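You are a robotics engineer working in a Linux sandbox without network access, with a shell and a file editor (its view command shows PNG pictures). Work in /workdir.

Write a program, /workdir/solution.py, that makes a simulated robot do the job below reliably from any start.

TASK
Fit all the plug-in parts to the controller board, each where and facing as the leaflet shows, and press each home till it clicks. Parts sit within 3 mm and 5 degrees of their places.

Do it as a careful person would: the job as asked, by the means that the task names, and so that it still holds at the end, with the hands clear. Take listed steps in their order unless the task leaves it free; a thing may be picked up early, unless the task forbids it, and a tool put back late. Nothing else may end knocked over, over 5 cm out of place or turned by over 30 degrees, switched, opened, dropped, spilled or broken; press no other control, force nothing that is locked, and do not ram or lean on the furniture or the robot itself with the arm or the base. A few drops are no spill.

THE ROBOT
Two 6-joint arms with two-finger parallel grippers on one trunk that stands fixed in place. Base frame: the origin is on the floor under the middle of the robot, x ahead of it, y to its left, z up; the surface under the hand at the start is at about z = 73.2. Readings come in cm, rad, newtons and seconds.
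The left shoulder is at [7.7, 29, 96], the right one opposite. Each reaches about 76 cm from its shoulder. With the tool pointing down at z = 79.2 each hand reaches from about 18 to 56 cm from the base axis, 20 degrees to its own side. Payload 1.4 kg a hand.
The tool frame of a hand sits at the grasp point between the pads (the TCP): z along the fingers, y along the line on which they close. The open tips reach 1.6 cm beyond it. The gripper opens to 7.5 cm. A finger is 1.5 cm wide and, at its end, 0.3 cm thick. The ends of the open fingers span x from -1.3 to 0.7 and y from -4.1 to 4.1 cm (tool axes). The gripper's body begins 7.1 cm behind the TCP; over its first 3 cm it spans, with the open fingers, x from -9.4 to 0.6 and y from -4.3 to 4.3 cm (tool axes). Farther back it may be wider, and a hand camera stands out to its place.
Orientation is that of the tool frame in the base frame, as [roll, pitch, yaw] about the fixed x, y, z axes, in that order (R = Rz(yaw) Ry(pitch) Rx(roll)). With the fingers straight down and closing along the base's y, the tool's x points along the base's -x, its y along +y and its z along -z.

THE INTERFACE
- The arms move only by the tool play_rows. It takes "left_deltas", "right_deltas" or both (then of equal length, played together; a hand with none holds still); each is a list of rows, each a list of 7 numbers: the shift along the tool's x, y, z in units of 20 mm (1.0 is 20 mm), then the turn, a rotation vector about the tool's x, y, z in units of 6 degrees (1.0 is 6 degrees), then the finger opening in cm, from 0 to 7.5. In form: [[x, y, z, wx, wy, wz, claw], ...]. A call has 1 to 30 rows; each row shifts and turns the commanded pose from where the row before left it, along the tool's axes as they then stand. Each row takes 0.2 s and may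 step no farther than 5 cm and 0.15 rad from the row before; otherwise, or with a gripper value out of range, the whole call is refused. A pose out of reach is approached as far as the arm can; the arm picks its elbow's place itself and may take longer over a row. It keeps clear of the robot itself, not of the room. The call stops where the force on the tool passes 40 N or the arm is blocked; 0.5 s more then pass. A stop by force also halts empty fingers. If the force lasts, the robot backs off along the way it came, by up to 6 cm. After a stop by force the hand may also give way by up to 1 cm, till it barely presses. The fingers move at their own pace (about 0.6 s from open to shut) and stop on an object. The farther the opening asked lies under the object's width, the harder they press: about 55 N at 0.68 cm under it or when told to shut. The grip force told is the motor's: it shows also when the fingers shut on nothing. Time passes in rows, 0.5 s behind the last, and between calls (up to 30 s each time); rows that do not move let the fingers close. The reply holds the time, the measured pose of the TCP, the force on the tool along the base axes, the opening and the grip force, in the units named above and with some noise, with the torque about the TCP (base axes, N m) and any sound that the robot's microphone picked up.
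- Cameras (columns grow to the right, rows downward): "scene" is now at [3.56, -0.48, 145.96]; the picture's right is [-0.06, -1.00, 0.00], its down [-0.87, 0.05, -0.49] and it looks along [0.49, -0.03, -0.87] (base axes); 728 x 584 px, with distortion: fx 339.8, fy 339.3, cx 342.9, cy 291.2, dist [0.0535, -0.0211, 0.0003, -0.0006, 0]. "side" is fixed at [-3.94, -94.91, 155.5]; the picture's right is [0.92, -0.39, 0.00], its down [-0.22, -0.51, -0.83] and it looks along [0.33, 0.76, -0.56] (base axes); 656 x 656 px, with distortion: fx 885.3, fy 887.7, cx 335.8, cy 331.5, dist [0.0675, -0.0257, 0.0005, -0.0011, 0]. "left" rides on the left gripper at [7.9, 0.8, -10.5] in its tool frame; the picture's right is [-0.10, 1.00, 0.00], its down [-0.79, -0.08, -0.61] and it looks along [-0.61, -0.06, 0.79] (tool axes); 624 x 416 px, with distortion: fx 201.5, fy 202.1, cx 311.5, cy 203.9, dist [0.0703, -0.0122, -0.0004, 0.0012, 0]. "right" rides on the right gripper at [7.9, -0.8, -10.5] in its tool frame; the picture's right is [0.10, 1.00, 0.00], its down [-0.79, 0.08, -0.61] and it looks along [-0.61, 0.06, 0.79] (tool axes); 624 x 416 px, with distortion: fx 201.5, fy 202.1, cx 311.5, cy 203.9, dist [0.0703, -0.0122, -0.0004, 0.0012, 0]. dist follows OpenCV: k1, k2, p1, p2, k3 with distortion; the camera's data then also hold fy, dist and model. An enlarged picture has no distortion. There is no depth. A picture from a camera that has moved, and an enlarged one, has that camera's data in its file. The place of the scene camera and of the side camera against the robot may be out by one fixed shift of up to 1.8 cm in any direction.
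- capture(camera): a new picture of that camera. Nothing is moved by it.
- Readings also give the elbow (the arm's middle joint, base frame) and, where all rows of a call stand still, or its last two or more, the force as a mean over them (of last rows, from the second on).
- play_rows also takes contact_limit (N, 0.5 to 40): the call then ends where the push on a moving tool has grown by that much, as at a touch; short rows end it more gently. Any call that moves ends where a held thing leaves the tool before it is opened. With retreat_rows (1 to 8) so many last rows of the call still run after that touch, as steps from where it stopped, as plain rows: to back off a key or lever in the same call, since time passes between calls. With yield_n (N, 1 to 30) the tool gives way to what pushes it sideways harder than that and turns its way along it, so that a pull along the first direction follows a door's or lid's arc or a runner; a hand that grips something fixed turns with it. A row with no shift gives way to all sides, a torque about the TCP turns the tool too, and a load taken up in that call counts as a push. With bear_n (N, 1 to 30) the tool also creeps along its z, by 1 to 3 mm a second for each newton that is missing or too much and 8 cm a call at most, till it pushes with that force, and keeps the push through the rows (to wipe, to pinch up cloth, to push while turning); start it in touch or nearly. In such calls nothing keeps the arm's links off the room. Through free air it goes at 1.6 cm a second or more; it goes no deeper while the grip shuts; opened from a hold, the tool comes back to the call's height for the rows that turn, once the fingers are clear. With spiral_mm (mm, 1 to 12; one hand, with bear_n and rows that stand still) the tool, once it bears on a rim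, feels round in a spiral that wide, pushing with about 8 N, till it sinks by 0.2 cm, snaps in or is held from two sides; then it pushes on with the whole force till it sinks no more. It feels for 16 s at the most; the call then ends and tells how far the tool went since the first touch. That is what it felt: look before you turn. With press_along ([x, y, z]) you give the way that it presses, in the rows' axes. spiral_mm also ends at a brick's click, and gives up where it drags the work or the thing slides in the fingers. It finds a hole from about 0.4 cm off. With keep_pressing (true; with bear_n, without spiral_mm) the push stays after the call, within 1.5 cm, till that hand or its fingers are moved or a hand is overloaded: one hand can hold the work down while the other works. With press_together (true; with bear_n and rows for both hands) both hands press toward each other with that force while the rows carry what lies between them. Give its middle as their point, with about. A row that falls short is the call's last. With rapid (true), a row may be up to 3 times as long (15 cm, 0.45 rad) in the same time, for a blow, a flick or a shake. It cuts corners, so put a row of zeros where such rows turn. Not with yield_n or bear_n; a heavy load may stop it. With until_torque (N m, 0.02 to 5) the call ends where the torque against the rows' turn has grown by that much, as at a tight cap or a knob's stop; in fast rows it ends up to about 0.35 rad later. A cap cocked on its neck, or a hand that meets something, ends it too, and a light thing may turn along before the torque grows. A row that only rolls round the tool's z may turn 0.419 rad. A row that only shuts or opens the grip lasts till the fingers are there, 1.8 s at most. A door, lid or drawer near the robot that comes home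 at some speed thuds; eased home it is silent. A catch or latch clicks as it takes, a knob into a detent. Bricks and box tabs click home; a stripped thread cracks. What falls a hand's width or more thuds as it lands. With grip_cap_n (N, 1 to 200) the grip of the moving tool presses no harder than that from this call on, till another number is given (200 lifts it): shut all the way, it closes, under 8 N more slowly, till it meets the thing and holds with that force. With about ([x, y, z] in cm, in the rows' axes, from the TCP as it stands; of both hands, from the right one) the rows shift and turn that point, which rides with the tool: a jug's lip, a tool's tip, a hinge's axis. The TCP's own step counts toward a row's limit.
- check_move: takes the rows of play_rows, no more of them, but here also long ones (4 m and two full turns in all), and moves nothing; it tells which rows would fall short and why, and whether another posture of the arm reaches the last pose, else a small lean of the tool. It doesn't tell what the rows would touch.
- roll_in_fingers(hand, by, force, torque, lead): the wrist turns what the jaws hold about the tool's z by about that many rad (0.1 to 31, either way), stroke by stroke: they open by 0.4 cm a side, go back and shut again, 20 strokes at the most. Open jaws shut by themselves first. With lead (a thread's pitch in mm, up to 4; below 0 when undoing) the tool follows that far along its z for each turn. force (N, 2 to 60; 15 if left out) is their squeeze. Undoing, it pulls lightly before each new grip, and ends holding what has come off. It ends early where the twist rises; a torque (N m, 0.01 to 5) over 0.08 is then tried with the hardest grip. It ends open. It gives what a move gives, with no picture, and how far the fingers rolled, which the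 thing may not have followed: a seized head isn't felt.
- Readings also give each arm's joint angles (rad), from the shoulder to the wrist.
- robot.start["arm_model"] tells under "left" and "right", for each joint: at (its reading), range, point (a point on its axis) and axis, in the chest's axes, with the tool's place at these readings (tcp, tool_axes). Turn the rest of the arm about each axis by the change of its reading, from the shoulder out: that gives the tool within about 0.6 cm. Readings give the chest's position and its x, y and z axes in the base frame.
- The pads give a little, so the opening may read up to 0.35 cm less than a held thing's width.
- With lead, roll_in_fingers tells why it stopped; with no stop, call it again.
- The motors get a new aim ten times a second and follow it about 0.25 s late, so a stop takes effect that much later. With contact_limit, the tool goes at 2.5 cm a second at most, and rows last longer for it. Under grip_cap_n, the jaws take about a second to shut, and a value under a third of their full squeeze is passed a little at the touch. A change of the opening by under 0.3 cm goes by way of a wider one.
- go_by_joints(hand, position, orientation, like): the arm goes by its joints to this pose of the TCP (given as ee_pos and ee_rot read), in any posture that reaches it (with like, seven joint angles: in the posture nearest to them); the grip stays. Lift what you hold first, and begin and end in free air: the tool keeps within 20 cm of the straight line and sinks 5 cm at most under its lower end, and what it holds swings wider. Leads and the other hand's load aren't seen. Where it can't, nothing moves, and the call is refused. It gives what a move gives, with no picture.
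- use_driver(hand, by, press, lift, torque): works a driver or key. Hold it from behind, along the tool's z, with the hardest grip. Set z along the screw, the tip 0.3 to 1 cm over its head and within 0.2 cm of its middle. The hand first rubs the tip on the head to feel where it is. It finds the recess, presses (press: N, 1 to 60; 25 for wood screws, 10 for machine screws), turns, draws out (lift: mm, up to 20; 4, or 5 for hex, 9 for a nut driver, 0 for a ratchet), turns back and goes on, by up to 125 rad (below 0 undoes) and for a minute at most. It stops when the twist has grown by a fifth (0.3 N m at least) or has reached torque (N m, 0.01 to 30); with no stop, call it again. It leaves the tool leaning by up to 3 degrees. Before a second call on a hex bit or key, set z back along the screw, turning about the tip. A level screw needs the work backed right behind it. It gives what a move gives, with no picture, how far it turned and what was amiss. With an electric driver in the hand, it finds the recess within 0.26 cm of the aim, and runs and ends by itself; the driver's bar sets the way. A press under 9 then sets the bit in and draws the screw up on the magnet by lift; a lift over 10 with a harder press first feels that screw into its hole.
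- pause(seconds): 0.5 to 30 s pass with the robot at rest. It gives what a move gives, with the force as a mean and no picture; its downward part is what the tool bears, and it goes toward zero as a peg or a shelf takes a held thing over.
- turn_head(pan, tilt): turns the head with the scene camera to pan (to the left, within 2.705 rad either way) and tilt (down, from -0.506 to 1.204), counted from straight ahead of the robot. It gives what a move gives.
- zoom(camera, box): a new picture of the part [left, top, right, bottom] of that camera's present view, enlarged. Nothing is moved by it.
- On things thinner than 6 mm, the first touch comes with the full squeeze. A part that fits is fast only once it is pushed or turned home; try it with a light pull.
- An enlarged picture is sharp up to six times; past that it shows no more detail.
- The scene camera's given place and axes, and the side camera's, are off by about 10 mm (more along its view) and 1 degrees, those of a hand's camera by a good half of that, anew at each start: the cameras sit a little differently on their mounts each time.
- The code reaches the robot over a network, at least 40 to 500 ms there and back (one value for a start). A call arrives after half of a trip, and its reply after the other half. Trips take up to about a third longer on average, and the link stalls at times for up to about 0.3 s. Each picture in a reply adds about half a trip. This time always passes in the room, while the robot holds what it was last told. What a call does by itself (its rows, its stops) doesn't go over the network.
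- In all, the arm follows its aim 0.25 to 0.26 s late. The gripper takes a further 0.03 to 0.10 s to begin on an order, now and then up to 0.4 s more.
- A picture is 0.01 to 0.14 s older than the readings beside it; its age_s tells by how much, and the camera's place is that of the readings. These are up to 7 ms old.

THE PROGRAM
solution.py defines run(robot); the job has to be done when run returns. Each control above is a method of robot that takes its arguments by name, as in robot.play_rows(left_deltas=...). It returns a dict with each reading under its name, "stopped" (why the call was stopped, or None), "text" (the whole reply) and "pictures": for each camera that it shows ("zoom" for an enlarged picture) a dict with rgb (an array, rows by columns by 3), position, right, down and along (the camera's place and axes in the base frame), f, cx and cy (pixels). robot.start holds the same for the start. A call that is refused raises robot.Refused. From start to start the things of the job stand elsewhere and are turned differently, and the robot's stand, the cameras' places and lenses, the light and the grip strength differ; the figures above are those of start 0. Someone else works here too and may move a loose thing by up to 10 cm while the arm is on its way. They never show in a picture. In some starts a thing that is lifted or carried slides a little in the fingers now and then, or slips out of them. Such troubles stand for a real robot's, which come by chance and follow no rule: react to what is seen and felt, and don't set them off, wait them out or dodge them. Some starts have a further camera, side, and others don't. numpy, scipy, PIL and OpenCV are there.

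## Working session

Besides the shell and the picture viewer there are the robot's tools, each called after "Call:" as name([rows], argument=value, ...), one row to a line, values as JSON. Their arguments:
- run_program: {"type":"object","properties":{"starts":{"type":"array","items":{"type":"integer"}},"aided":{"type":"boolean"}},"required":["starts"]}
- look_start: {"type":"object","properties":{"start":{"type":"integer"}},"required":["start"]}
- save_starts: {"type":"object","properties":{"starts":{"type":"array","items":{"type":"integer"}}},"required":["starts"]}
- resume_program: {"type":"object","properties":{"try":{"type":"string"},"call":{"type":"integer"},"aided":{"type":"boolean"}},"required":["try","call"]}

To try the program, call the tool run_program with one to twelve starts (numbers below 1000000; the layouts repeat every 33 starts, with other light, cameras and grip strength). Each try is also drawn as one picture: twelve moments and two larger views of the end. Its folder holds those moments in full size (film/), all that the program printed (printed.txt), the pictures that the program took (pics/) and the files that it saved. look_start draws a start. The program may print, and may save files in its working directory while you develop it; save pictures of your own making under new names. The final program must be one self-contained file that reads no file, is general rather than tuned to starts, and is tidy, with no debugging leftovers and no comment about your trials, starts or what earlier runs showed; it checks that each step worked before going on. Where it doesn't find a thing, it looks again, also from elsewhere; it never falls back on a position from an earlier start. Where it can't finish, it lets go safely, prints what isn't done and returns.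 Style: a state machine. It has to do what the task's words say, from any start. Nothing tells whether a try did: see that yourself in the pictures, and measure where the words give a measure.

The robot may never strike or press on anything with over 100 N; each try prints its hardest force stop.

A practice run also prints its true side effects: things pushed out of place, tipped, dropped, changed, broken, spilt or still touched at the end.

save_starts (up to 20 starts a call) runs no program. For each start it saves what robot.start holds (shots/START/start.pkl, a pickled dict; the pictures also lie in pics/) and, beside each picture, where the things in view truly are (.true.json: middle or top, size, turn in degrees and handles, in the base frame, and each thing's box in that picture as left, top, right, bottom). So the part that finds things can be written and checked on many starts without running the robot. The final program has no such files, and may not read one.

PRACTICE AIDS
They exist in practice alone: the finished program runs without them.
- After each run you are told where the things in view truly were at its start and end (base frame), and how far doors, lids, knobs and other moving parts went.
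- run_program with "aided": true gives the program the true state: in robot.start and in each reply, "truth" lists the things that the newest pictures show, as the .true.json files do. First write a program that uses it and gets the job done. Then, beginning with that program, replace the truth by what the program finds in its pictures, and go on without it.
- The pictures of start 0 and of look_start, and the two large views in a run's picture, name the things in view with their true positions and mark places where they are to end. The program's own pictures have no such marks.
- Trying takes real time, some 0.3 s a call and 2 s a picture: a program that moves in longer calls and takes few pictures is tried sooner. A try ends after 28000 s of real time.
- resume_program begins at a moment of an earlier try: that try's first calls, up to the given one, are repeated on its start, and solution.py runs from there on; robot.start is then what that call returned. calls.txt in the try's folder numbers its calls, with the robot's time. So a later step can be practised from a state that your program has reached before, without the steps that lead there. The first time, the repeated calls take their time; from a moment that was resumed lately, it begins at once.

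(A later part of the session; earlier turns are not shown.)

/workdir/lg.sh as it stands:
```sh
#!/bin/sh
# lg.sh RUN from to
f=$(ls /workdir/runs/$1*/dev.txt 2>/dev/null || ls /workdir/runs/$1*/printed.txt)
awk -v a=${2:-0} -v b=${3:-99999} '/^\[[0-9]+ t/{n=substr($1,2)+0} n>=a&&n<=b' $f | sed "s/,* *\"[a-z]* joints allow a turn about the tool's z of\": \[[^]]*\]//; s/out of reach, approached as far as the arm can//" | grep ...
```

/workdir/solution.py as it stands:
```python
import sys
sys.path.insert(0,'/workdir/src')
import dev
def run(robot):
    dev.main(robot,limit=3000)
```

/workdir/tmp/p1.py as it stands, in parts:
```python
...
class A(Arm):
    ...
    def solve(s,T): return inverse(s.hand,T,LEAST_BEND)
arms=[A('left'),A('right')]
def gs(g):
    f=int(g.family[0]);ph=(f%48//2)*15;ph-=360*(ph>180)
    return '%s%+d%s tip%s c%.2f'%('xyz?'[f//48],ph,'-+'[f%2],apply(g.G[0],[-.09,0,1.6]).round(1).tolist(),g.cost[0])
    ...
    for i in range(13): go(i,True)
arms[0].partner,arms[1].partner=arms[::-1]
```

```bash
cd /workdir/tmp; ls found*.pkl; cat ../src/devs.py; cat ../src/dev.py; cat ../mkdev.sh; cat ../build.py
```

```text
found0.pkl
found1.pkl
found10.pkl
found11.pkl
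found13.pkl
found17.pkl
found2.pkl
found27.pkl
found3.pkl
found4.pkl
found5.pkl
found6.pkl
found7.pkl
found8.pkl
found9.pkl
from devlib import *
from scene import *
def survey_dir(s):
    return (sorted(glob.glob(f'/workdir/runs/006_start{s}')+glob.glob(f'/workdir/runs/022_start{s}')) or [d for d in sorted(glob.glob(f'/workdir/runs/*_start{s}')) if int(d.split('/')[-1][:3])>22])[0]
LAY=[0,1,2,3,4,5,6,7,8,9,10,11,13,17,27]
def mosaic(s): return stitch([load(f) for f in sorted(glob.glob(survey_dir(s)+'/pics/*zoom.png'))[:8]])
def truth(s): return json.load(open(f'/workdir/shots/{s%33}/pics/000_scene.true.json'))['things']
def prepared(s):
    fn=f'/workdir/tmp/sv{s}.pkl'
    if not os.path.exists(fn):
        p=mosaic(s);f=find_board(p);pickle.dump((p.rgb,p.f,p.c,p.T,f.T),open(fn,'wb'))
    rgb,f,c,T,C=pickle.load(open(fn,'rb'))
    card=[t for t in truth(s) if t['name']=='memory card'][0]['centre']
    B=pose(rz(-np.pi/2),[card[0]-7.3,card[1]-29.0,75.26])
    return Picture(rgb,f,*c,T),C,B
def bench_of(s):
    p,C,B=prepared(s);p.balance(white_gains(p,C));cam=B@inv(C)
    return p,cam,Bench(p,cam,B)
"""Development wrapper: logs states, plans and looks; may limit the steps."""
import os,sys,time,pickle,traceback
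import job,moves
from job import *
np.set_printoptions(precision=2,suppress=True,linewidth=200)
class Spy:
    def __init__(s,r): s.r=r;s.n=0;s.start=r.start;s.Refused=r.Refused;s.t=0;s.real={};s.truth=None
    def __getattr__(s,k):
        f=getattr(s.r,k)
        def g(**a):
            t0=time.time();rep=f(**a);s.n+=1;s.t=rep.get('t',s.t);s.truth=rep.get('truth') or s.truth;s.real[k]=s.real.get(k,0)+time.time()-t0
            if rep.get('stopped') or rep.get('heard'): print('   #%d'%s.n,k,'STOP',str(rep.get('stopped'))[:90],'HEARD',rep.get('heard'))
            extra=[x for x in rep if x not in KNOWN and not x.startswith(('left_','right_')) and 'times' not in x and 'allow a turn' not in x and 'stopped in' not in x]
            if k=='check_move': print('   #%d check'%s.n,rep['text'][:120])
            elif extra: print('   #%d extra'%s.n,{x:rep[x] for x in extra})
            return rep
        return g
KNOWN={'truth','stops so far','stopped','text','t','chest position','chest axes','head pan, tilt','pictures','taken','heard'}
def gs(g):
    f=int(g.family[0]);ph=(f%48//2)*15;ph-=360*(ph>180)
    return '%s%+d%s tip%s'%('xyz?'[f//48],ph,'-+'[f%2],apply(g.G[0],[-.09,0,1.6]).round(2).tolist())
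def ps(p):
    if not np.isfinite(p.cost): return 'NONE'
    return '%.1f %s %s %s'%(p.cost,p.arm.hand[0],gs(p.grasp),p.action)+(' > '+gs(p.taken)+' gap %.2f %.1f'%tuple(gripper_gaps(p.grasp,p.taken,P)[0,0] for P in (TIP_POINTS,BODY_POINTS)) if p.action=='pass' else '')+(' %s'%(p.T[:3,3].round()) if p.action!='fit' else '')
def pe(a,b,c=np.zeros(3)):
    e=pose_error(a,b,c);return '%s %s'%(np.degrees(e[:3]).round(1),e[3:])
LOG=[]
def wrap_fn(owner,name,after,before=None):
    f=getattr(owner,name)
    def g(*a,**k):
        pre=before(*a,**k) if before else None
        r=f(*a,**k);after(r,pre,*a,**k);return r
    g.__name__=name;setattr(owner,name,g)
def main(robot,skip=(),clear=True,only_clear=False,limit=2400):
    import ctypes;libc=ctypes.CDLL('libc.so.6');libc.mallopt(-3,1<<21);libc.mallopt(-1,1<<24)
    cv2.setNumThreads(1);out=sys.stdout;sys.stdout=open('dev.txt','w',buffering=1)
    spy=Spy(robot);J=Job(spy);J.given_up=set(skip);t0=time.time();c0=time.process_time()
    if not clear:
        for p in J.loose: p.moves=6
    def look(r,pre,arm,*a,**k):
        r.n=spy.n;LOG.append(dict(n=spy.n,hand=arm.hand,camera=arm.camera(),mount=arm.camera_on_tool(),width=arm.width,gains=arm.gains,state=J.now,kind=J.part and J.part.kind.name,T=J.part and J.part.T,C=J.hold and J.hold.C,grasp=J.hold and J.hold.grasp,seen=J.seen,seat=J.plan and J.plan.T,fitted=list(J.fitted),others=[(p.kind.name,p.T) for p in J.others(J.part)]))
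    wrap_fn(Arm,'look',look)
    def see(r,pre,h,p): print('   #%d hold %.2f w%.2f'%(spy.n,h.support,h.arm.width),pe(h.arm.camera_on_tool()@h.C,h.arm.camera_on_tool()@pre,h.grasp.contact[0]));LOG[-1]['C2']=h.C
    wrap_fn(Hold,'see',see,lambda h,p:h.C)
    def loc(r,pre,arm,part,*a): print('   #%d locate %.2f'%(spy.n,part.score),None if r is None else pe(r,part.T,part.model.centre));LOG[-1]['found']=r
    wrap_fn(job,'locate',loc)
    def bd(r,pre,m,p,C,place,reach): print('   #%d board %.2f'%(spy.n,r.support),pe(r.T,C,place));LOG[-1]['board']=r.T
    wrap_fn(job,'board_in',bd)
    def force(arm): return np.array(arm.reply.get(arm.hand+'_mean force',arm.reply[arm.hand+'_force'])).round()
    shift=[np.zeros(3)]
    def true_off(mid):
        if not spy.truth: return ''
        t=min(spy.truth,key=lambda t:np.linalg.norm(np.array(t['centre'])-mid));return np.array(t['centre']),t
    def ps_in(r,pre,p,C,h,reach): print('   #%d passed %.2f'%(spy.n,r.support),pe(r.T,C,h.part.model.centre));LOG[-1]['got']=r.T
    wrap_fn(job,'passed_in',ps_in)
    def off(p,*a,**k):
        h=J.hold;r=inv(J.seen)@h.T;raw=inv(J.seen)@h.arm.camera()@h.C;tr='';m=J.part.model.centre
        if spy.truth:
            c,t=true_off(apply(h.T,m));d=apply(inv(J.plan.T),c+shift[0])-apply(raw,m);way=inv(J.seen)[:3,:3]@h.arm.camera()[:3,:3]@h.sight_line
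            tr='true-raw %s e~%.2f'%(d,d[2]/way[2])
        print('      off' if p is None else '      TOUCH %.2f'%p,r[:3,3]-[0,0,J.part.kind.depth],np.degrees(rotvec(r)).round(1),'F',force(h.arm),'e %.2f'%h.error,tr)
    wrap_fn(Job,'sight',lambda r,pre,J,reach:(reach>.5) and off(None));wrap_fn(Hold,'touches',off)
    wrap_fn(Job,'plan_pick',lambda r,pre,*a:print('   plan',ps(r)))
    wrap_fn(Planner,'carry_on',lambda r,pre,*a:print('   next',ps(r)))
    wrap_fn(Arm,'reach',lambda r,pre,arm,goal,within=np.inf,**k:within<9 and print('   reach %d calls'%(spy.n-pre),(inv(goal)@arm.tool)[:3,3]),lambda *a,**k:spy.n)
    wrap_fn(Arm,'creep',lambda r,pre,*a:a[2]>3 and print('   creep',r,spy.n-pre),lambda *a:spy.n)
    wrap_fn(Arm,'jump',lambda r,pre,arm,aim:J.now!='begin' and np.abs(aim-PARK).max()>.01 and print('   #%d JUMP'%spy.n,pre),lambda arm,aim:((arm.aim-arm.stance.read)*1000).round())
    wrap_fn(Arm,'shut',lambda r,pre,arm,F:F<100 and print('   #%d shut %.2f'%(spy.n,arm.width),arm.reply[arm.hand+'_grasp_force']))
    wrap_fn(Arm,'find_fingers',lambda r,pre,*a:print('   fingers',r))
    wrap_fn(Calibration,'add',lambda r,pre,c,arm,p,got:print('   #%d cal %.2f'%(spy.n,got.support),pre),lambda c,arm,p,got:pe(got.T,inv(arm.camera())@c.board,BOARD.centre))
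    def pushed(r,pre,arm,q,point,F,*a):
        if J.now=='loosen': print('   stroke',apply(inv(J.bench.board.T),arm.tool@[0,0,1.2,1]if 0 else apply(arm.tool,[0,0,1.2])),'yaw %.0f'%np.degrees(np.arctan2(arm.tool[1,1],arm.tool[0,1])),'w',arm.width,'tq',arm.reply[arm.hand+'_wrist_torque'][2])
        if J.now=='press': print('   push',F[2],force(arm),'z %.2f'%arm.tool[2,3],arm.sounds)
    wrap_fn(Arm,'push',pushed)
    TRACE=[]
    wrap_fn(Arm,'hear',lambda r,pre,arm,rep:TRACE.append(dict(n=spy.n,hand=arm.hand,tool=arm.tool,q=arm.joints,aim=arm.aim-arm.stance.read,w=arm.width,claw=arm.claw,F=force(arm),state=J.now,seen=J.seen,board=J.bench and J.bench.board.T)))
    def near(r,pre,*a,**k):
        if J.now in('nestle','verify'): LOG[-1]['got']=r.T
        if J.now=='verify': print('   #%d home %.2f'%(spy.n,r.support),pe(r.T,a[2]))
        if J.now=='nestle': print('   #%d near %.2f'%(spy.n,r.support),'dz %.2f'%clearance(J.planner.relief,J.plan.arm.tool[None],J.plan.arm.claw,TIP_POINTS,0.0)[0])
    wrap_fn(job,'find_near',near)
    for mod in (job,moves): wrap_fn(mod,'turned_round',lambda r,pre,*a:r is not None and print('   #%d TURNED ROUND %.2f'%(spy.n,r.support)))
    wrap_fn(job,'at_height',lambda r,pre,*a:J.now=='nestle' and print('      tip',apply(inv(r)@J.plan.arm.tool,[-.09,0,1.6]),'slid',(r-a[1])[:3,3]))
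    state=J.begin
    try:
        while state is not None and spy.t<limit:
            J.now=state.__name__
            if J.now=='approach' and only_clear and J.due: break
            print('[%d t%.0f r%.0f] %s'%(spy.n,spy.t,time.time()-t0,J.now),J.part.kind.name if J.part and J.now!='choose' else '')
            try: state=state()
            except Trouble as e: print('TROUBLE',e);TR.append('%d:%s'%(spy.n,str(e).replace('the ','')));state=J.recover
            if J.now=='calibrate' and 'truth' in robot.start:
                import json;n=int(os.getcwd().split('start')[-1]);c=[t for t in json.load(open('/workdir/shots/%d/pics/000_scene.true.json'%(n%33)))['things'] if 'card' in t['name']][0]['centre']
                shift[0]=J.bench.board.T[:3,3]-[c[0]-7.3,c[1]-29,75.26];print('   frame',shift[0],np.degrees(np.arctan2(J.bench.board.T[1,0],J.bench.board.T[0,0])))
            if J.now=='find_parts' and spy.n<45:
                for p in J.loose: print('   ',p.kind.name,None if p.T is None else '%s tilt %.0f yaw %.0f score %.2f'%(p.middle.round(1),np.degrees(np.arccos(np.clip(p.T[2,2],-1,1))),np.degrees(np.arctan2(p.T[1,0],p.T[0,0])),p.score))
    except Exception as e: traceback.print_exc(file=sys.stdout);TR.insert(0,'CRASH %r'%e)
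    if J.bench: J.bench.view=None
    pickle.dump(dict(trace=TRACE,log=LOG,bench=J.bench,errors=[a.errors for a in J.arms]),open('log.pkl','wb'))
    import resource
    msg='real %.0f cpu %.0f sim %.0f calls %d mem %d fitted %d %s'%(time.time()-t0,time.process_time()-c0,spy.t,spy.n,resource.getrusage(0).ru_maxrss/1000,len(J.fitted),TR)
    print(msg);sys.stdout=out;print(msg[:500])
TR=[]
#!/bin/sh
# usage: mkdev.sh "args of dev.main"
cat > /workdir/solution.py <<EOT
import sys
sys.path.insert(0,'/workdir/src')
import dev
def run(robot):
    dev.main(robot,$1)
EOT
"""Concatenates src into one self-contained file: python build.py [out]"""
import sys,re
out=sys.argv[1] if len(sys.argv)>1 else 'solution.py'
parts=[]
for name in 'geom vision things arms scene finder plan moves job'.split():
    text=open('/workdir/src/%s.py'%name).read()
    text=re.sub(r'^from \w+ import \*\n+','',text)
    parts.append(text.strip('\n'))
open(out,'w').write('\n\n\n'.join(parts)+'\n')
```

```bash
cd /workdir/tmp; (time python p1.py 0 1 2 3 4 5 6 7 8 9 10 11 13 17 27) 2>&1 | grep -E "NONE|real|Error|Traceback" | head -40
```

```text
Traceback (most recent call last):
AttributeError: 'A' object has no attribute 'partner'
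real	0m6.297s
```

```bash
cd /workdir/tmp; python - <<'E'
s=open('p1.py').read()
s=s.replace("\narms[0].partner,arms[1].partner=arms[::-1]","")
s=s.replace("arms=[A('left'),A('right')]\n","arms=[A('left'),A('right')]\narms[0].partner,arms[1].partner=arms[::-1]\n")
open('p1.py','w').write(s)
E
(python p1.py 0 1 2 3 4 5 6 7 > o1.txt 2>&1 &  python p1.py 8 9 10 11 13 17 27 > o2.txt 2>&1; wait); grep -E "NONE|real|Error|Traceback" o1.txt o2.txt | head -40; grep bridge o1.txt o2.txt
```

```text
o1.txt:5 30 A  0.8s NONE
o2.txt:8 POWER  0.6s NONE
```

```bash
cd /workdir; grep -E "^[0-9]+ [A-Z]* *(BR|br|LINK|J)" tmp/o1.txt | head -3; tail -3 tmp/o1.txt; ./mkdev.sh "limit=3000"; cp -r src tmp/src_036; (while sleep 60; do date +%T; free -m | sed -n 2p; done > tmp/mem.txt 2>&1 &)
```

```text
7 10 A  1.6s 6.8 r x+90+ tip[0.0, 0.2, 0.7] c1.09 pass > y+15- tip[0.0, 0.0, 1.6] c0.57 gap 0.36 3.8 [38. -0.] z0.5 | 1.1 l fit
7 30 A  1.0s 7.6 l x-90- tip[0.0, -0.2, 0.7] c1.09 pass > y+15- tip[0.0, 0.0, 1.6] c0.57 gap 0.36 3.8 [31.  0.] z0.8 | 1.1 r fit
7 posts  5.2s 6.5 r y+165- tip[1.2, 0.0, 3.2] c0.43 pass > y+0+ tip[-1.0, 0.0, 3.6] c0.57 gap 0.97 4.0 [31. -2.] z0.2 | 1.8 l fit
```

Call:
run_program(starts=[66,67,68,71,74,80,51,57])

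```text
start 66: the program ran to its end; ended at 1092 s after 651 calls; force stops 0; side effects: none; picture: runs/036_start66/film.png
truly, at the start (base frame, cm): stepper driver middle [36.1, 13.1, 74.3], turned -87.0 degrees; stepper driver middle [49.2, -4.5, 75.4], turned -175.0 degrees; stepper driver middle [59.4, 1.1, 74.3], turned -116.0 degrees; stepper driver middle [44.2, 5.0, 75.3], turned 64.0 degrees; processor module middle [40.1, -1.6, 75.2], turned -126.0 degrees; relay middle [34.2, 1.8, 74.9], turned 76.0 degrees; memory card middle [54.8, 28.0, 75.0], turned -90.0 degrees; terminal plug middle [37.1, -22.4, 74.2], turned -21.0 degrees; terminal plug middle [59.2, -3.9, 74.2], turned 90.0 degrees; terminal plug middle [29.4, -14.1, 74.2], turned -58.0 degrees; flat fuse middle [38.2, -14.7, 73.4], turned -4.0 degrees; flat fuse middle [51.3, -11.0, 74.2], turned -49.0 degrees; fan bridge middle [54.1, -26.0, 75.8], turned -90.0 degrees; nozzle pack middle [47.5, 44.5, 74.1], turned -170.0 degrees; controller board leaflet middle [72.8, 9.1, 86.5], turned -91.0 degrees
truly, at the end (base frame, cm): stepper driver middle [51.1, 3.5, 76.6], turned -90.0 degrees; stepper driver middle [51.1, 0.5, 76.6], turned -90.0 degrees; stepper driver middle [51.1, -2.5, 76.6], turned -90.0 degrees; stepper driver middle [51.1, -5.5, 76.6], turned -90.0 degrees; processor module middle [47.1, 4.0, 76.4], turned -90.0 degrees; relay middle [47.1, -1.8, 77.1], turned -90.0 degrees; memory card middle [47.1, -6.8, 76.8], turned -90.0 degrees; terminal plug middle [42.8, 5.6, 76.6], turned -90.0 degrees; terminal plug middle [42.8, 2.4, 76.5], turned -90.0 degrees; terminal plug middle [42.8, -0.5, 76.5], turned -90.0 degrees; flat fuse middle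 [42.9, -4.0, 76.4], turned 90.0 degrees; flat fuse middle [42.9, -7.5, 76.4], turned 90.0 degrees; fan bridge middle [51.1, -1.0, 77.6], turned -90.0 degrees; teal spares box right lid wing middle [36.8, 64.5, 73.3], turned to 0.0 degrees (shut 90.0, open 0.0); nozzle pack middle [47.5, 44.5, 74.1], turned -170.0 degrees; teal spares box lid flap middle [47.0, 56.0, 73.3], turned to 0.0 degrees (shut 90.0, open 0.0)
truly, parts that move: teal spares box right lid wing turns from 90 (shut) to 0 (open) degrees: 0 at the start, 0 to 0 on the way, 0 at the end; teal spares box lid flap turns from 90 (shut) to 0 (open) degrees: 0 at the start, 0 to 0 on the way, 0 at the end
real 1073 cpu 153 sim 1092 calls 651 mem 396 fitted 13 ['119:fingers have slipped off blue driver']

start 67: the program ran to its end; ended at 1410 s after 911 calls; force stops 0; side effects: none; picture: runs/036_start67/film.png
truly, at the start (base frame, cm): stepper driver middle [32.1, 16.9, 74.3], turned 168.0 degrees; stepper driver middle [33.3, 4.9, 74.3], turned 102.0 degrees; stepper driver middle [45.3, -11.2, 75.3], turned 81.0 degrees; stepper driver middle [36.8, -14.2, 74.3], turned -96.0 degrees; processor module middle [38.9, -6.9, 75.0], turned -26.0 degrees; relay middle [61.5, 14.5, 74.0], turned 158.0 degrees; memory card middle [54.8, 23.0, 75.0], turned -90.0 degrees; terminal plug middle [37.6, -43.7, 73.8], turned -180.0 degrees; terminal plug middle [36.7, -31.2, 74.2], turned -39.0 degrees; terminal plug middle [32.3, -10.3, 74.2], turned 24.0 degrees; flat fuse middle [30.5, -23.8, 73.4], turned 38.0 degrees; flat fuse middle [32.3, -17.1, 73.4], turned 53.0 degrees; fan bridge middle [54.1, -31.0, 75.8], turned -90.0 degrees
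truly, at the end (base frame, cm): stepper driver middle [51.1, -4.5, 76.6], turned -90.0 degrees; stepper driver middle [51.1, -7.5, 76.6], turned -90.0 degrees; stepper driver middle [51.1, -1.5, 76.6], turned -90.0 degrees; stepper driver middle [51.1, -10.5, 76.6], turned -91.0 degrees; processor module middle [47.1, -1.0, 76.3], turned -90.0 degrees; relay middle [47.1, -6.8, 77.1], turned -90.0 degrees; memory card middle [47.1, -11.8, 76.8], turned -90.0 degrees; terminal plug middle [42.7, 0.6, 76.5], turned -89.0 degrees; terminal plug middle [42.8, -2.6, 76.5], turned -91.0 degrees; terminal plug middle [42.8, -5.5, 76.5], turned -90.0 degrees; flat fuse middle [42.9, -9.0, 76.4], turned -90.0 degrees; flat fuse middle [42.9, -12.4, 76.4], turned 90.0 degrees; fan bridge middle [51.1, -6.0, 77.5], turned 90.0 degrees; teal spares box right lid wing middle [36.8, 59.5, 73.3], turned to 0.0 degrees (shut 90.0, open 0.0); teal spares box right back ear middle [35.7, 69.2, 73.3], turned to 0.0 degrees (shut 90.0, open 0.0); teal spares box lid flap middle [47.0, 51.0, 73.3], turned to 0.0 degrees (shut 90.0, open 0.0)
truly, parts that move: teal spares box right lid wing turns from 90 (shut) to 0 (open) degrees: 0 at the start, 0 to 0 on the way, 0 at the end; teal spares box right back ear turns from 90 (shut) to 0 (open) degrees: 0 at the start, 0 to 0 on the way, 0 at the end; teal spares box lid flap turns from 90 (shut) to 0 (open) degrees: 0 at the start, 0 to 0 on the way, 0 at the end; teal spares box left lid wing turns from 90 (shut) to 0 (open) degrees: 0 at the start, 0 to 0 on the way, 0 at the end
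real 1390 cpu 119 sim 1410 calls 911 mem 386 fitted 13 ["109:blue driver isn't where it was"]

start 68: the program ran to its end; ended at 2759 s after 1265 calls; force stops 0; side effects: none; picture: runs/036_start68/film.png
truly, at the start (base frame, cm): stepper driver middle [34.1, 14.2, 75.1], turned -3.0 degrees; stepper driver middle [22.0, 36.4, 74.3], turned 17.0 degrees; stepper driver middle [62.7, 23.5, 74.3], turned -39.0 degrees; stepper driver middle [25.9, -5.5, 74.3], turned -142.0 degrees; processor module middle [28.3, 13.8, 74.4], turned -155.0 degrees; relay middle [47.8, 15.8, 74.9], turned 116.0 degrees; memory card middle [44.8, 33.0, 75.0], turned -90.0 degrees; terminal plug middle [51.9, 0.9, 74.2], turned -121.0 degrees; terminal plug middle [26.1, -0.8, 74.2], turned -51.0 degrees; terminal plug middle [48.7, -27.1, 74.2], turned -46.0 degrees; flat fuse middle [20.8, -10.4, 73.4], turned 72.0 degrees; flat fuse middle [46.8, -33.2, 73.4], turned 29.0 degrees; fan bridge middle [40.1, -8.9, 74.8], turned -1.0 degrees; controller board leaflet middle [65.3, -4.7, 86.5], turned -88.0 degrees; scrap tray middle [40.5, -46.0, 74.6], turned -90.0 degrees; nozzle pack middle [37.5, 49.5, 74.1], turned -170.0 degrees
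truly, at the end (base frame, cm): stepper driver middle [52.3, 10.1, 74.0], turned -130.0 degrees; stepper driver middle [41.1, 8.5, 76.6], turned -90.0 degrees; stepper driver middle [41.1, 5.5, 76.6], turned -90.0 degrees; stepper driver middle [41.1, -0.5, 76.6], turned -90.0 degrees; processor module middle [37.1, 9.0, 76.4], turned -89.0 degrees; relay middle [37.1, 3.2, 77.1], turned -89.0 degrees; memory card middle [37.1, -1.8, 76.9], turned -90.0 degrees; terminal plug middle [32.8, 10.6, 76.5], turned -90.0 degrees; terminal plug middle [32.8, 7.4, 76.5], turned -88.0 degrees; terminal plug middle [32.8, 4.5, 76.5], turned -90.0 degrees; flat fuse middle [20.8, -10.4, 73.4], turned 72.0 degrees; flat fuse middle [32.9, -2.4, 76.4], turned -90.0 degrees; fan bridge middle [41.1, 4.0, 77.6], turned -90.0 degrees; nozzle pack middle [37.5, 49.5, 74.1], turned -170.0 degrees; scrap tray middle [40.5, -46.0, 74.6], turned -90.0 degrees; teal spares box lid flap middle [37.0, 61.0, 73.3], turned to 0.0 degrees (shut 90.0, open 0.0)
truly, parts that move: teal spares box lid flap turns from 90 (shut) to 0 (open) degrees: 0 at the start, 0 to 0 on the way, 0 at the end; teal spares box lid turns from 90 (shut) to 0 (open) degrees: -0 at the start, -0 to -0 on the way, -0 at the end
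real 3062 cpu 1026 sim 2759 calls 1265 mem 461 fitted 11 ['47:no way to pick up red fuse', '59:no way to pick up red fuse', '68:no way to pick up red fuse', '77:no way to pick up red fuse', '86:no way to pick up red fuse', '95:no way to pick up red fuse', "106:blue driver isn't where it was", "254:blue driver doesn't find its socket", "270:blue driver isn't where it was", "284:blue driver isn't where it was", "369:blue driver isn't where it was", "418:blue driver isn't where it was", "467:blue d

start 71: the program ran to its end; ended at 1311 s after 955 calls; force stops 0; side effects: none; picture: runs/036_start71/film.png
truly, at the start (base frame, cm): stepper driver middle [34.6, 2.1, 75.3], turned -91.0 degrees; stepper driver middle [49.8, -10.5, 74.3], turned 44.0 degrees; stepper driver middle [26.0, -6.2, 74.3], turned 37.0 degrees; stepper driver middle [34.9, -10.9, 75.1], turned -37.0 degrees; processor module middle [44.7, 12.6, 74.1], turned 13.0 degrees; relay middle [50.0, 3.0, 74.9], turned -114.0 degrees; memory card middle [44.8, 28.0, 75.0], turned -90.0 degrees; terminal plug middle [22.6, 4.3, 74.2], turned -160.0 degrees; terminal plug middle [21.8, -31.1, 74.2], turned 152.0 degrees; terminal plug middle [25.6, -16.5, 74.2], turned -18.0 degrees; flat fuse middle [52.0, -30.7, 73.4], turned -35.0 degrees; flat fuse middle [19.5, -19.4, 73.4], turned -28.0 degrees; fan bridge middle [44.1, -26.0, 75.8], turned -90.0 degrees; controller board leaflet middle [66.7, 2.4, 86.5], turned -80.0 degrees; nozzle pack middle [37.5, 44.5, 74.1], turned -170.0 degrees; scrap tray middle [40.5, -51.0, 74.6], turned -90.0 degrees
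truly, at the end (base frame, cm): stepper driver middle [41.1, 3.5, 76.6], turned -90.0 degrees; stepper driver middle [41.1, 0.5, 76.6], turned -90.0 degrees; stepper driver middle [41.1, -2.5, 76.5], turned -90.0 degrees; stepper driver middle [41.1, -5.5, 76.6], turned -90.0 degrees; processor module middle [37.1, 4.0, 76.4], turned -90.0 degrees; relay middle [37.1, -1.8, 77.1], turned -90.0 degrees; memory card middle [37.1, -6.8, 76.8], turned -90.0 degrees; terminal plug middle [32.8, 5.6, 76.5], turned -90.0 degrees; terminal plug middle [32.8, 2.4, 76.5], turned -90.0 degrees; terminal plug middle [32.8, -0.5, 76.5], turned -90.0 degrees; flat fuse middle [32.9, -4.0, 76.4], turned -90.0 degrees; flat fuse middle [32.9, -7.5, 76.4], turned 90.0 degrees; fan bridge middle [41.1, -1.0, 77.6], turned -90.0 degrees; scrap tray middle [40.5, -51.0, 74.6], turned -90.0 degrees; nozzle pack middle [37.5, 44.5, 74.1], turned -170.0 degrees; teal spares box right lid wing middle [26.8, 64.5, 73.3], turned to 0.0 degrees (shut 90.0, open 0.0)
truly, parts that move: teal spares box lid flap turns from 90 (shut) to 0 (open) degrees: 0 at the start, 0 to 0 on the way, 0 at the end; teal spares box right lid wing turns from 90 (shut) to 0 (open) degrees: 0 at the start, 0 to 0 on the way, 0 at the end
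real 1267 cpu 90 sim 1311 calls 955 mem 399 fitted 13 ['837:fingers missed green fuse']

start 74: the program ran to its end; ended at 1244 s after 831 calls; force stops 0; side effects: none; picture: runs/036_start74/film.png
truly, at the start (base frame, cm): stepper driver middle [33.5, 11.9, 74.3], turned -43.0 degrees; stepper driver middle [55.6, 1.4, 74.3], turned -151.0 degrees; stepper driver middle [46.1, 8.5, 75.3], turned -145.0 degrees; stepper driver middle [38.6, 3.8, 75.3], turned 14.0 degrees; processor module middle [28.0, 11.5, 74.1], turned -177.0 degrees; relay middle [55.1, -10.6, 74.9], turned -26.0 degrees; memory card middle [49.8, 28.0, 75.0], turned -90.0 degrees; terminal plug middle [64.1, -25.0, 74.2], turned 3.0 degrees; terminal plug middle [45.6, -35.9, 74.2], turned 10.0 degrees; terminal plug middle [55.4, -5.8, 74.2], turned 92.0 degrees; flat fuse middle [34.0, -24.4, 73.4], turned -25.0 degrees; flat fuse middle [28.6, -14.6, 73.4], turned -78.0 degrees; fan bridge middle [49.1, -26.0, 75.8], turned -90.0 degrees; nozzle pack middle [42.5, 44.5, 74.1], turned -170.0 degrees; controller board leaflet middle [70.4, 0.8, 86.5], turned -96.0 degrees
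truly, at the end (base frame, cm): stepper driver middle [46.1, 3.5, 76.5], turned -90.0 degrees; stepper driver middle [46.1, -2.5, 76.6], turned -91.0 degrees; stepper driver middle [46.1, 0.5, 76.6], turned -90.0 degrees; stepper driver middle [46.1, -5.5, 76.6], turned -90.0 degrees; processor module middle [42.1, 4.0, 76.3], turned -90.0 degrees; relay middle [42.1, -1.8, 77.1], turned -90.0 degrees; memory card middle [42.1, -6.8, 76.9], turned -90.0 degrees; terminal plug middle [37.8, 5.6, 76.5], turned -91.0 degrees; terminal plug middle [37.8, 2.4, 76.5], turned -91.0 degrees; terminal plug middle [37.8, -0.5, 76.5], turned -90.0 degrees; flat fuse middle [37.9, -4.0, 76.4], turned 90.0 degrees; flat fuse middle [37.9, -7.4, 76.4], turned 90.0 degrees; fan bridge middle [46.1, -1.0, 77.6], turned -90.0 degrees; nozzle pack middle [42.5, 44.5, 74.1], turned -170.0 degrees; teal spares box right lid wing middle [31.8, 64.5, 73.3], turned to 0.0 degrees (shut 90.0, open 0.0); teal spares box lid flap middle [42.0, 56.0, 73.3], turned to 0.0 degrees (shut 90.0, open 0.0)
truly, parts that move: teal spares box lid flap turns from 90 (shut) to 0 (open) degrees: 0 at the start, 0 to 0 on the way, 0 at the end; teal spares box lid turns from 90 (shut) to 0 (open) degrees: -0 at the start, -0 to -0 on the way, -0 at the end; teal spares box right lid wing turns from 90 (shut) to 0 (open) degrees: 0 at the start, 0 to 0 on the way, 0 at the end
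real 1202 cpu 113 sim 1244 calls 831 mem 455 fitted 13 ['40:fingers have slipped off purple driver', "87:fingers don't get round purple driver", "670:green fuse isn't where it was"]

start 80: the program ran to its end; ended at 2025 s after 1518 calls; force stops 1, the hardest at 40 N; side effects: none; picture: runs/036_start80/film.png
truly, at the start (base frame, cm): stepper driver middle [23.3, 23.7, 74.0], turned -172.0 degrees; stepper driver middle [56.5, 31.0, 74.3], turned 176.0 degrees; stepper driver middle [48.6, 25.2, 74.3], turned -142.0 degrees; stepper driver middle [36.6, 7.9, 75.3], turned -49.0 degrees; processor module middle [43.8, 7.3, 74.1], turned 50.0 degrees; relay middle [24.7, 39.6, 74.0], turned -84.0 degrees; memory card middle [39.8, 28.0, 75.0], turned -90.0 degrees; terminal plug middle [49.6, -27.4, 74.2], turned -159.0 degrees; terminal plug middle [38.0, -40.7, 73.9], turned -160.0 degrees; terminal plug middle [19.8, -26.4, 74.2], turned 148.0 degrees; flat fuse middle [44.0, -23.1, 73.4], turned -74.0 degrees; flat fuse middle [43.4, -15.8, 73.4], turned -104.0 degrees; fan bridge middle [25.3, -10.1, 75.2], turned -48.0 degrees; scrap tray middle [35.5, -51.0, 74.6], turned -90.0 degrees; hotend leaflet middle [57.3, -71.0, 86.5], turned -90.0 degrees; nozzle pack middle [32.5, 44.5, 74.1], turned -170.0 degrees
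truly, at the end (base frame, cm): stepper driver middle [36.1, -2.5, 76.6], turned -90.0 degrees; stepper driver middle [36.1, 0.5, 76.6], turned -90.0 degrees; stepper driver middle [36.1, 3.5, 76.6], turned -90.0 degrees; stepper driver middle [36.1, -5.5, 76.5], turned -90.0 degrees; processor module middle [32.1, 4.0, 76.4], turned -89.0 degrees; relay middle [32.1, -1.8, 77.1], turned -89.0 degrees; memory card middle [32.1, -6.8, 76.8], turned -90.0 degrees; terminal plug middle [27.8, 5.6, 76.5], turned -91.0 degrees; terminal plug middle [27.7, 2.4, 76.5], turned -90.0 degrees; terminal plug middle [27.8, -0.5, 76.5], turned -90.0 degrees; flat fuse middle [27.9, -4.0, 76.4], turned -90.0 degrees; flat fuse middle [27.9, -7.5, 76.4], turned -90.0 degrees; fan bridge middle [36.1, -1.0, 77.6], turned -90.0 degrees; nozzle pack middle [32.5, 44.5, 74.1], turned -170.0 degrees; teal spares box lid flap middle [32.0, 56.0, 73.3], turned to 0.0 degrees (shut 90.0, open 0.0); scrap tray middle [35.5, -51.0, 74.6], turned -90.0 degrees
truly, parts that move: teal spares box lid flap turns from 90 (shut) to 0 (open) degrees: 0 at the start, 0 to 0 on the way, 0 at the end; teal spares box right lid wing turns from 90 (shut) to 0 (open) degrees: 0 at the start, 0 to 0 on the way, 0 at the end
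real 1982 cpu 312 sim 2025 calls 1504 mem 474 fitted 13 ["515:fingers don't get down beside red fuse", "544:fingers don't get down beside red fuse", "573:fingers don't get down beside red fuse", "601:fingers don't get down beside red fuse", "629:fingers don't get down beside red fuse", "657:fingers don't get down beside red fuse", "685:fingers don't get down beside red fuse", "713:fingers don't get down beside red fuse", "741:fingers don't get down beside red fuse", "769:fingers don't get down b

start 51: the program ran to its end; ended at 1468 s after 845 calls; force stops 0; side effects: none; picture: runs/036_start51/film.png
truly, at the start (base frame, cm): stepper driver middle [49.3, -6.4, 74.3], turned 104.0 degrees; stepper driver middle [58.5, 2.6, 74.3], turned 86.0 degrees; stepper driver middle [34.3, -22.3, 75.3], turned -55.0 degrees; stepper driver middle [37.2, 21.4, 74.3], turned 179.0 degrees; processor module middle [21.5, 5.8, 74.1], turned -44.0 degrees; relay middle [48.5, -20.4, 74.9], turned 69.0 degrees; memory card middle [44.8, 13.0, 75.0], turned -90.0 degrees; terminal plug middle [45.0, -31.1, 74.2], turned 168.0 degrees; terminal plug middle [26.0, -50.7, 74.2], turned 85.0 degrees; terminal plug middle [21.2, -18.4, 74.2], turned 115.0 degrees; flat fuse middle [29.0, -15.9, 73.8], turned 36.0 degrees; flat fuse middle [42.7, -29.0, 73.4], turned -93.0 degrees; fan bridge middle [44.1, -41.0, 75.8], turned -90.0 degrees; nozzle pack middle [37.5, 29.5, 74.1], turned -170.0 degrees; controller board leaflet middle [65.2, -25.6, 86.5], turned -98.0 degrees; teal spares box lid flap middle [37.0, 41.0, 73.3], turned to 0.0 degrees (shut 90.0, open 0.0)
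truly, at the end (base frame, cm): stepper driver middle [41.1, -11.5, 76.6], turned -90.0 degrees; stepper driver middle [41.1, -17.5, 76.5], turned -90.0 degrees; stepper driver middle [41.1, -14.5, 76.6], turned -90.0 degrees; stepper driver middle [41.1, -20.5, 76.6], turned -90.0 degrees; processor module middle [37.1, -11.1, 76.4], turned -90.0 degrees; relay middle [37.1, -16.8, 77.1], turned -90.0 degrees; memory card middle [37.1, -21.8, 76.8], turned -90.0 degrees; terminal plug middle [32.7, -9.4, 76.5], turned -90.0 degrees; terminal plug middle [32.8, -12.6, 76.5], turned -90.0 degrees; terminal plug middle [32.8, -15.6, 76.7], turned -90.0 degrees; flat fuse middle [32.9, -19.0, 76.4], turned 90.0 degrees; flat fuse middle [32.9, -22.4, 76.4], turned -90.0 degrees; fan bridge middle [41.1, -16.0, 77.6], turned -90.0 degrees; teal spares box right lid wing middle [26.8, 49.5, 73.3], turned to 0.0 degrees (shut 90.0, open 0.0); teal spares box right back ear middle [25.7, 59.2, 73.3], turned to 0.0 degrees (shut 90.0, open 0.0); teal spares box lid middle [37.0, 49.8, 73.3], turned to -0.0 degrees (shut 90.0, open 0.0)
truly, parts that move: teal spares box lid flap turns from 90 (shut) to 0 (open) degrees: 0 at the start, 0 to 0 on the way, 0 at the end; teal spares box right lid wing turns from 90 (shut) to 0 (open) degrees: 0 at the start, 0 to 0 on the way, 0 at the end; teal spares box right back ear turns from 90 (shut) to 0 (open) degrees: 0 at the start, 0 to 0 on the way, 0 at the end; teal spares box lid turns from 90 (shut) to 0 (open) degrees: -0 at the start, -0 to -0 on the way, -0 at the end; teal spares box left lid wing turns from 90 (shut) to 0 (open) degrees: 0 at the start, 0 to 0 on the way, 0 at the end
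real 1477 cpu 226 sim 1468 calls 845 mem 460 fitted 13 ["453:red fuse isn't where it was", "468:red fuse isn't where it was", "542:red fuse isn't where it was", '617:fingers missed red fuse']

start 57: the program ran to its end; ended at 1198 s after 804 calls; force stops 0; side effects: none; picture: runs/036_start57/film.png
truly, at the start (base frame, cm): stepper driver middle [53.5, 2.4, 74.3], turned -103.0 degrees; stepper driver middle [39.6, -9.8, 75.4], turned 8.0 degrees; stepper driver middle [27.0, -2.6, 74.3], turned 85.0 degrees; stepper driver middle [53.2, -3.6, 74.3], turned -112.0 degrees; processor module middle [31.7, 11.7, 74.1], turned -148.0 degrees; relay middle [28.0, 25.4, 74.9], turned 115.0 degrees; memory card middle [49.8, 28.0, 75.0], turned -90.0 degrees; terminal plug middle [64.0, -24.7, 74.2], turned 95.0 degrees; terminal plug middle [27.6, -11.9, 74.2], turned -20.0 degrees; terminal plug middle [29.9, -7.4, 74.2], turned 68.0 degrees; flat fuse middle [53.7, -37.9, 73.4], turned 86.0 degrees; flat fuse middle [51.0, -8.6, 73.8], turned -6.0 degrees; fan bridge middle [35.6, -40.8, 75.2], turned -179.0 degrees; scrap tray middle [45.5, -51.0, 74.6], turned -90.0 degrees
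truly, at the end (base frame, cm): stepper driver middle [46.1, 0.5, 76.6], turned -90.0 degrees; stepper driver middle [46.1, 3.5, 76.6], turned -90.0 degrees; stepper driver middle [46.1, -2.5, 76.6], turned -90.0 degrees; stepper driver middle [46.1, -5.5, 76.6], turned -90.0 degrees; processor module middle [42.1, 4.0, 76.3], turned -90.0 degrees; relay middle [42.1, -1.9, 77.1], turned -90.0 degrees; memory card middle [42.1, -6.8, 76.8], turned -90.0 degrees; terminal plug middle [37.8, 5.6, 76.5], turned -90.0 degrees; terminal plug middle [37.8, 2.4, 76.5], turned -90.0 degrees; terminal plug middle [37.8, -0.5, 76.5], turned -90.0 degrees; flat fuse middle [37.9, -4.0, 76.4], turned 90.0 degrees; flat fuse middle [37.9, -7.4, 76.4], turned -90.0 degrees; fan bridge middle [46.1, -1.0, 77.6], turned 90.0 degrees; nozzle pack middle [42.5, 44.5, 74.1], turned -170.0 degrees; teal spares box right lid wing middle [31.8, 64.5, 73.3], turned to 0.0 degrees (shut 90.0, open 0.0); teal spares box lid flap middle [42.0, 56.0, 73.3], turned to 0.0 degrees (shut 90.0, open 0.0)
truly, parts that move: teal spares box right lid wing turns from 90 (shut) to 0 (open) degrees: 0 at the start, 0 to 0 on the way, 0 at the end; teal spares box lid flap turns from 90 (shut) to 0 (open) degrees: 0 at the start, 0 to 0 on the way, 0 at the end
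real 1109 cpu 116 sim 1198 calls 804 mem 336 fitted 13 []
```

```bash
cd /workdir; pkill -f "sleep 60"; sort -k3 -n tmp/mem.txt | grep Mem | tail -2; cat ls.sh; grep -E "TROUBLE|Fitted|^real" runs/036_start68/dev.txt | cut -c1-200; grep -E "TROUBLE|Fitted|^real" runs/036_start80/dev.txt | cut -c1-200
```

```text
Mem:            3984        2257        1315          13         654        1726
Mem:            3984        2304        1254          13         669        1680
#!/bin/sh
# short log
/workdir/lg.sh $1 $2 $3 | grep -v 'creep\|reach \| board \|push\|check every\|HEARD snap\|\] lift\|\] grasp\|\] decide\|\] inspect\|\] find_parts\|\] look_around\|\] recover\|\] straddle\|\] hand_over\|\] set_on\|\] verify' | sed 's/  */ /g; s/ r[0-9]*\]/]/'
TROUBLE no way to pick up the red fuse
TROUBLE no way to pick up the red fuse
TROUBLE no way to pick up the red fuse
TROUBLE no way to pick up the red fuse
TROUBLE no way to pick up the red fuse
TROUBLE no way to pick up the red fuse
TROUBLE the blue driver isn't where it was
Fitted the blue driver (X).
TROUBLE the blue driver doesn't find its socket
TROUBLE the blue driver isn't where it was
TROUBLE the blue driver isn't where it was
Fitted the blue driver (Y).
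TROUBLE the blue driver isn't where it was
TROUBLE the blue driver isn't where it was
TROUBLE the blue driver isn't where it was
TROUBLE the blue driver isn't where it was
TROUBLE the blue driver isn't where it was
TROUBLE the blue driver isn't where it was
Fitted the purple driver (E).
Fitted the processor (CPU).
Fitted the relay (HEAT).
Fitted the card (CARD).
Fitted the green plug (POWER).
Fitted the orange plug (BED).
Fitted the grey plug (FAN).
TROUBLE no way to pick up the red fuse
TROUBLE no way to pick up the red fuse
TROUBLE no way to pick up the red fuse
TROUBLE no way to pick up the red fuse
TROUBLE no way to pick up the red fuse
TROUBLE no way to pick up the red fuse
TROUBLE no way to pick up the red fuse
TROUBLE no way to pick up the red fuse
TROUBLE no way to pick up the red fuse
TROUBLE no way to pick up the red fuse
TROUBLE no way to pick up the red fuse
TROUBLE no way to pick up the red fuse
TROUBLE no way to pick up the red fuse
TROUBLE no way to pick up the red fuse
TROUBLE no way to pick up the red fuse
TROUBLE no way to pick up the red fuse
TROUBLE no way to pick up the red fuse
TROUBLE no way to pick up the red fuse
Fitted the green fuse (30 A).
Fitted the bridge (posts).
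real 3062 cpu 1026 sim 2759 calls 1265 mem 461 fitted 11 ['47:no way to pick up red fuse', '59:no way to pick up red fuse', '68:no way to pick up red fuse', '77:no way to pick up red fuse', '86:no way
Fitted the blue driver (X).
Fitted the blue driver (Y).
Fitted the blue driver (Z).
Fitted the purple driver (E).
Fitted the processor (CPU).
Fitted the relay (HEAT).
Fitted the card (CARD).
Fitted the green plug (POWER).
Fitted the orange plug (BED).
Fitted the grey plug (FAN).
TROUBLE the fingers don't get down beside the red fuse
TROUBLE the fingers don't get down beside the red fuse
TROUBLE the fingers don't get down beside the red fuse
TROUBLE the fingers don't get down beside the red fuse
TROUBLE the fingers don't get down beside the red fuse
TROUBLE the fingers don't get down beside the red fuse
TROUBLE the fingers don't get down beside the red fuse
TROUBLE the fingers don't get down beside the red fuse
TROUBLE the fingers don't get down beside the red fuse
TROUBLE the fingers don't get down beside the red fuse
TROUBLE the fingers don't get down beside the red fuse
TROUBLE the fingers don't get down beside the red fuse
TROUBLE the fingers don't get down beside the red fuse
TROUBLE the fingers don't get down beside the red fuse
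TROUBLE the fingers don't get down beside the red fuse
TROUBLE the fingers don't get down beside the red fuse
Fitted the red fuse (10 A).
TROUBLE the fingers missed the green fuse
TROUBLE the fingers missed the green fuse
TROUBLE the fingers missed the green fuse
TROUBLE the hand doesn't get over the socket
Fitted the green fuse (30 A).
Fitted the bridge (posts).
real 1982 cpu 312 sim 2025 calls 1504 mem 474 fitted 13 ["515:fingers don't get down beside red fuse", "544:fingers don't get down beside red fuse", "573:fingers don't get down beside red fuse", "601:
```

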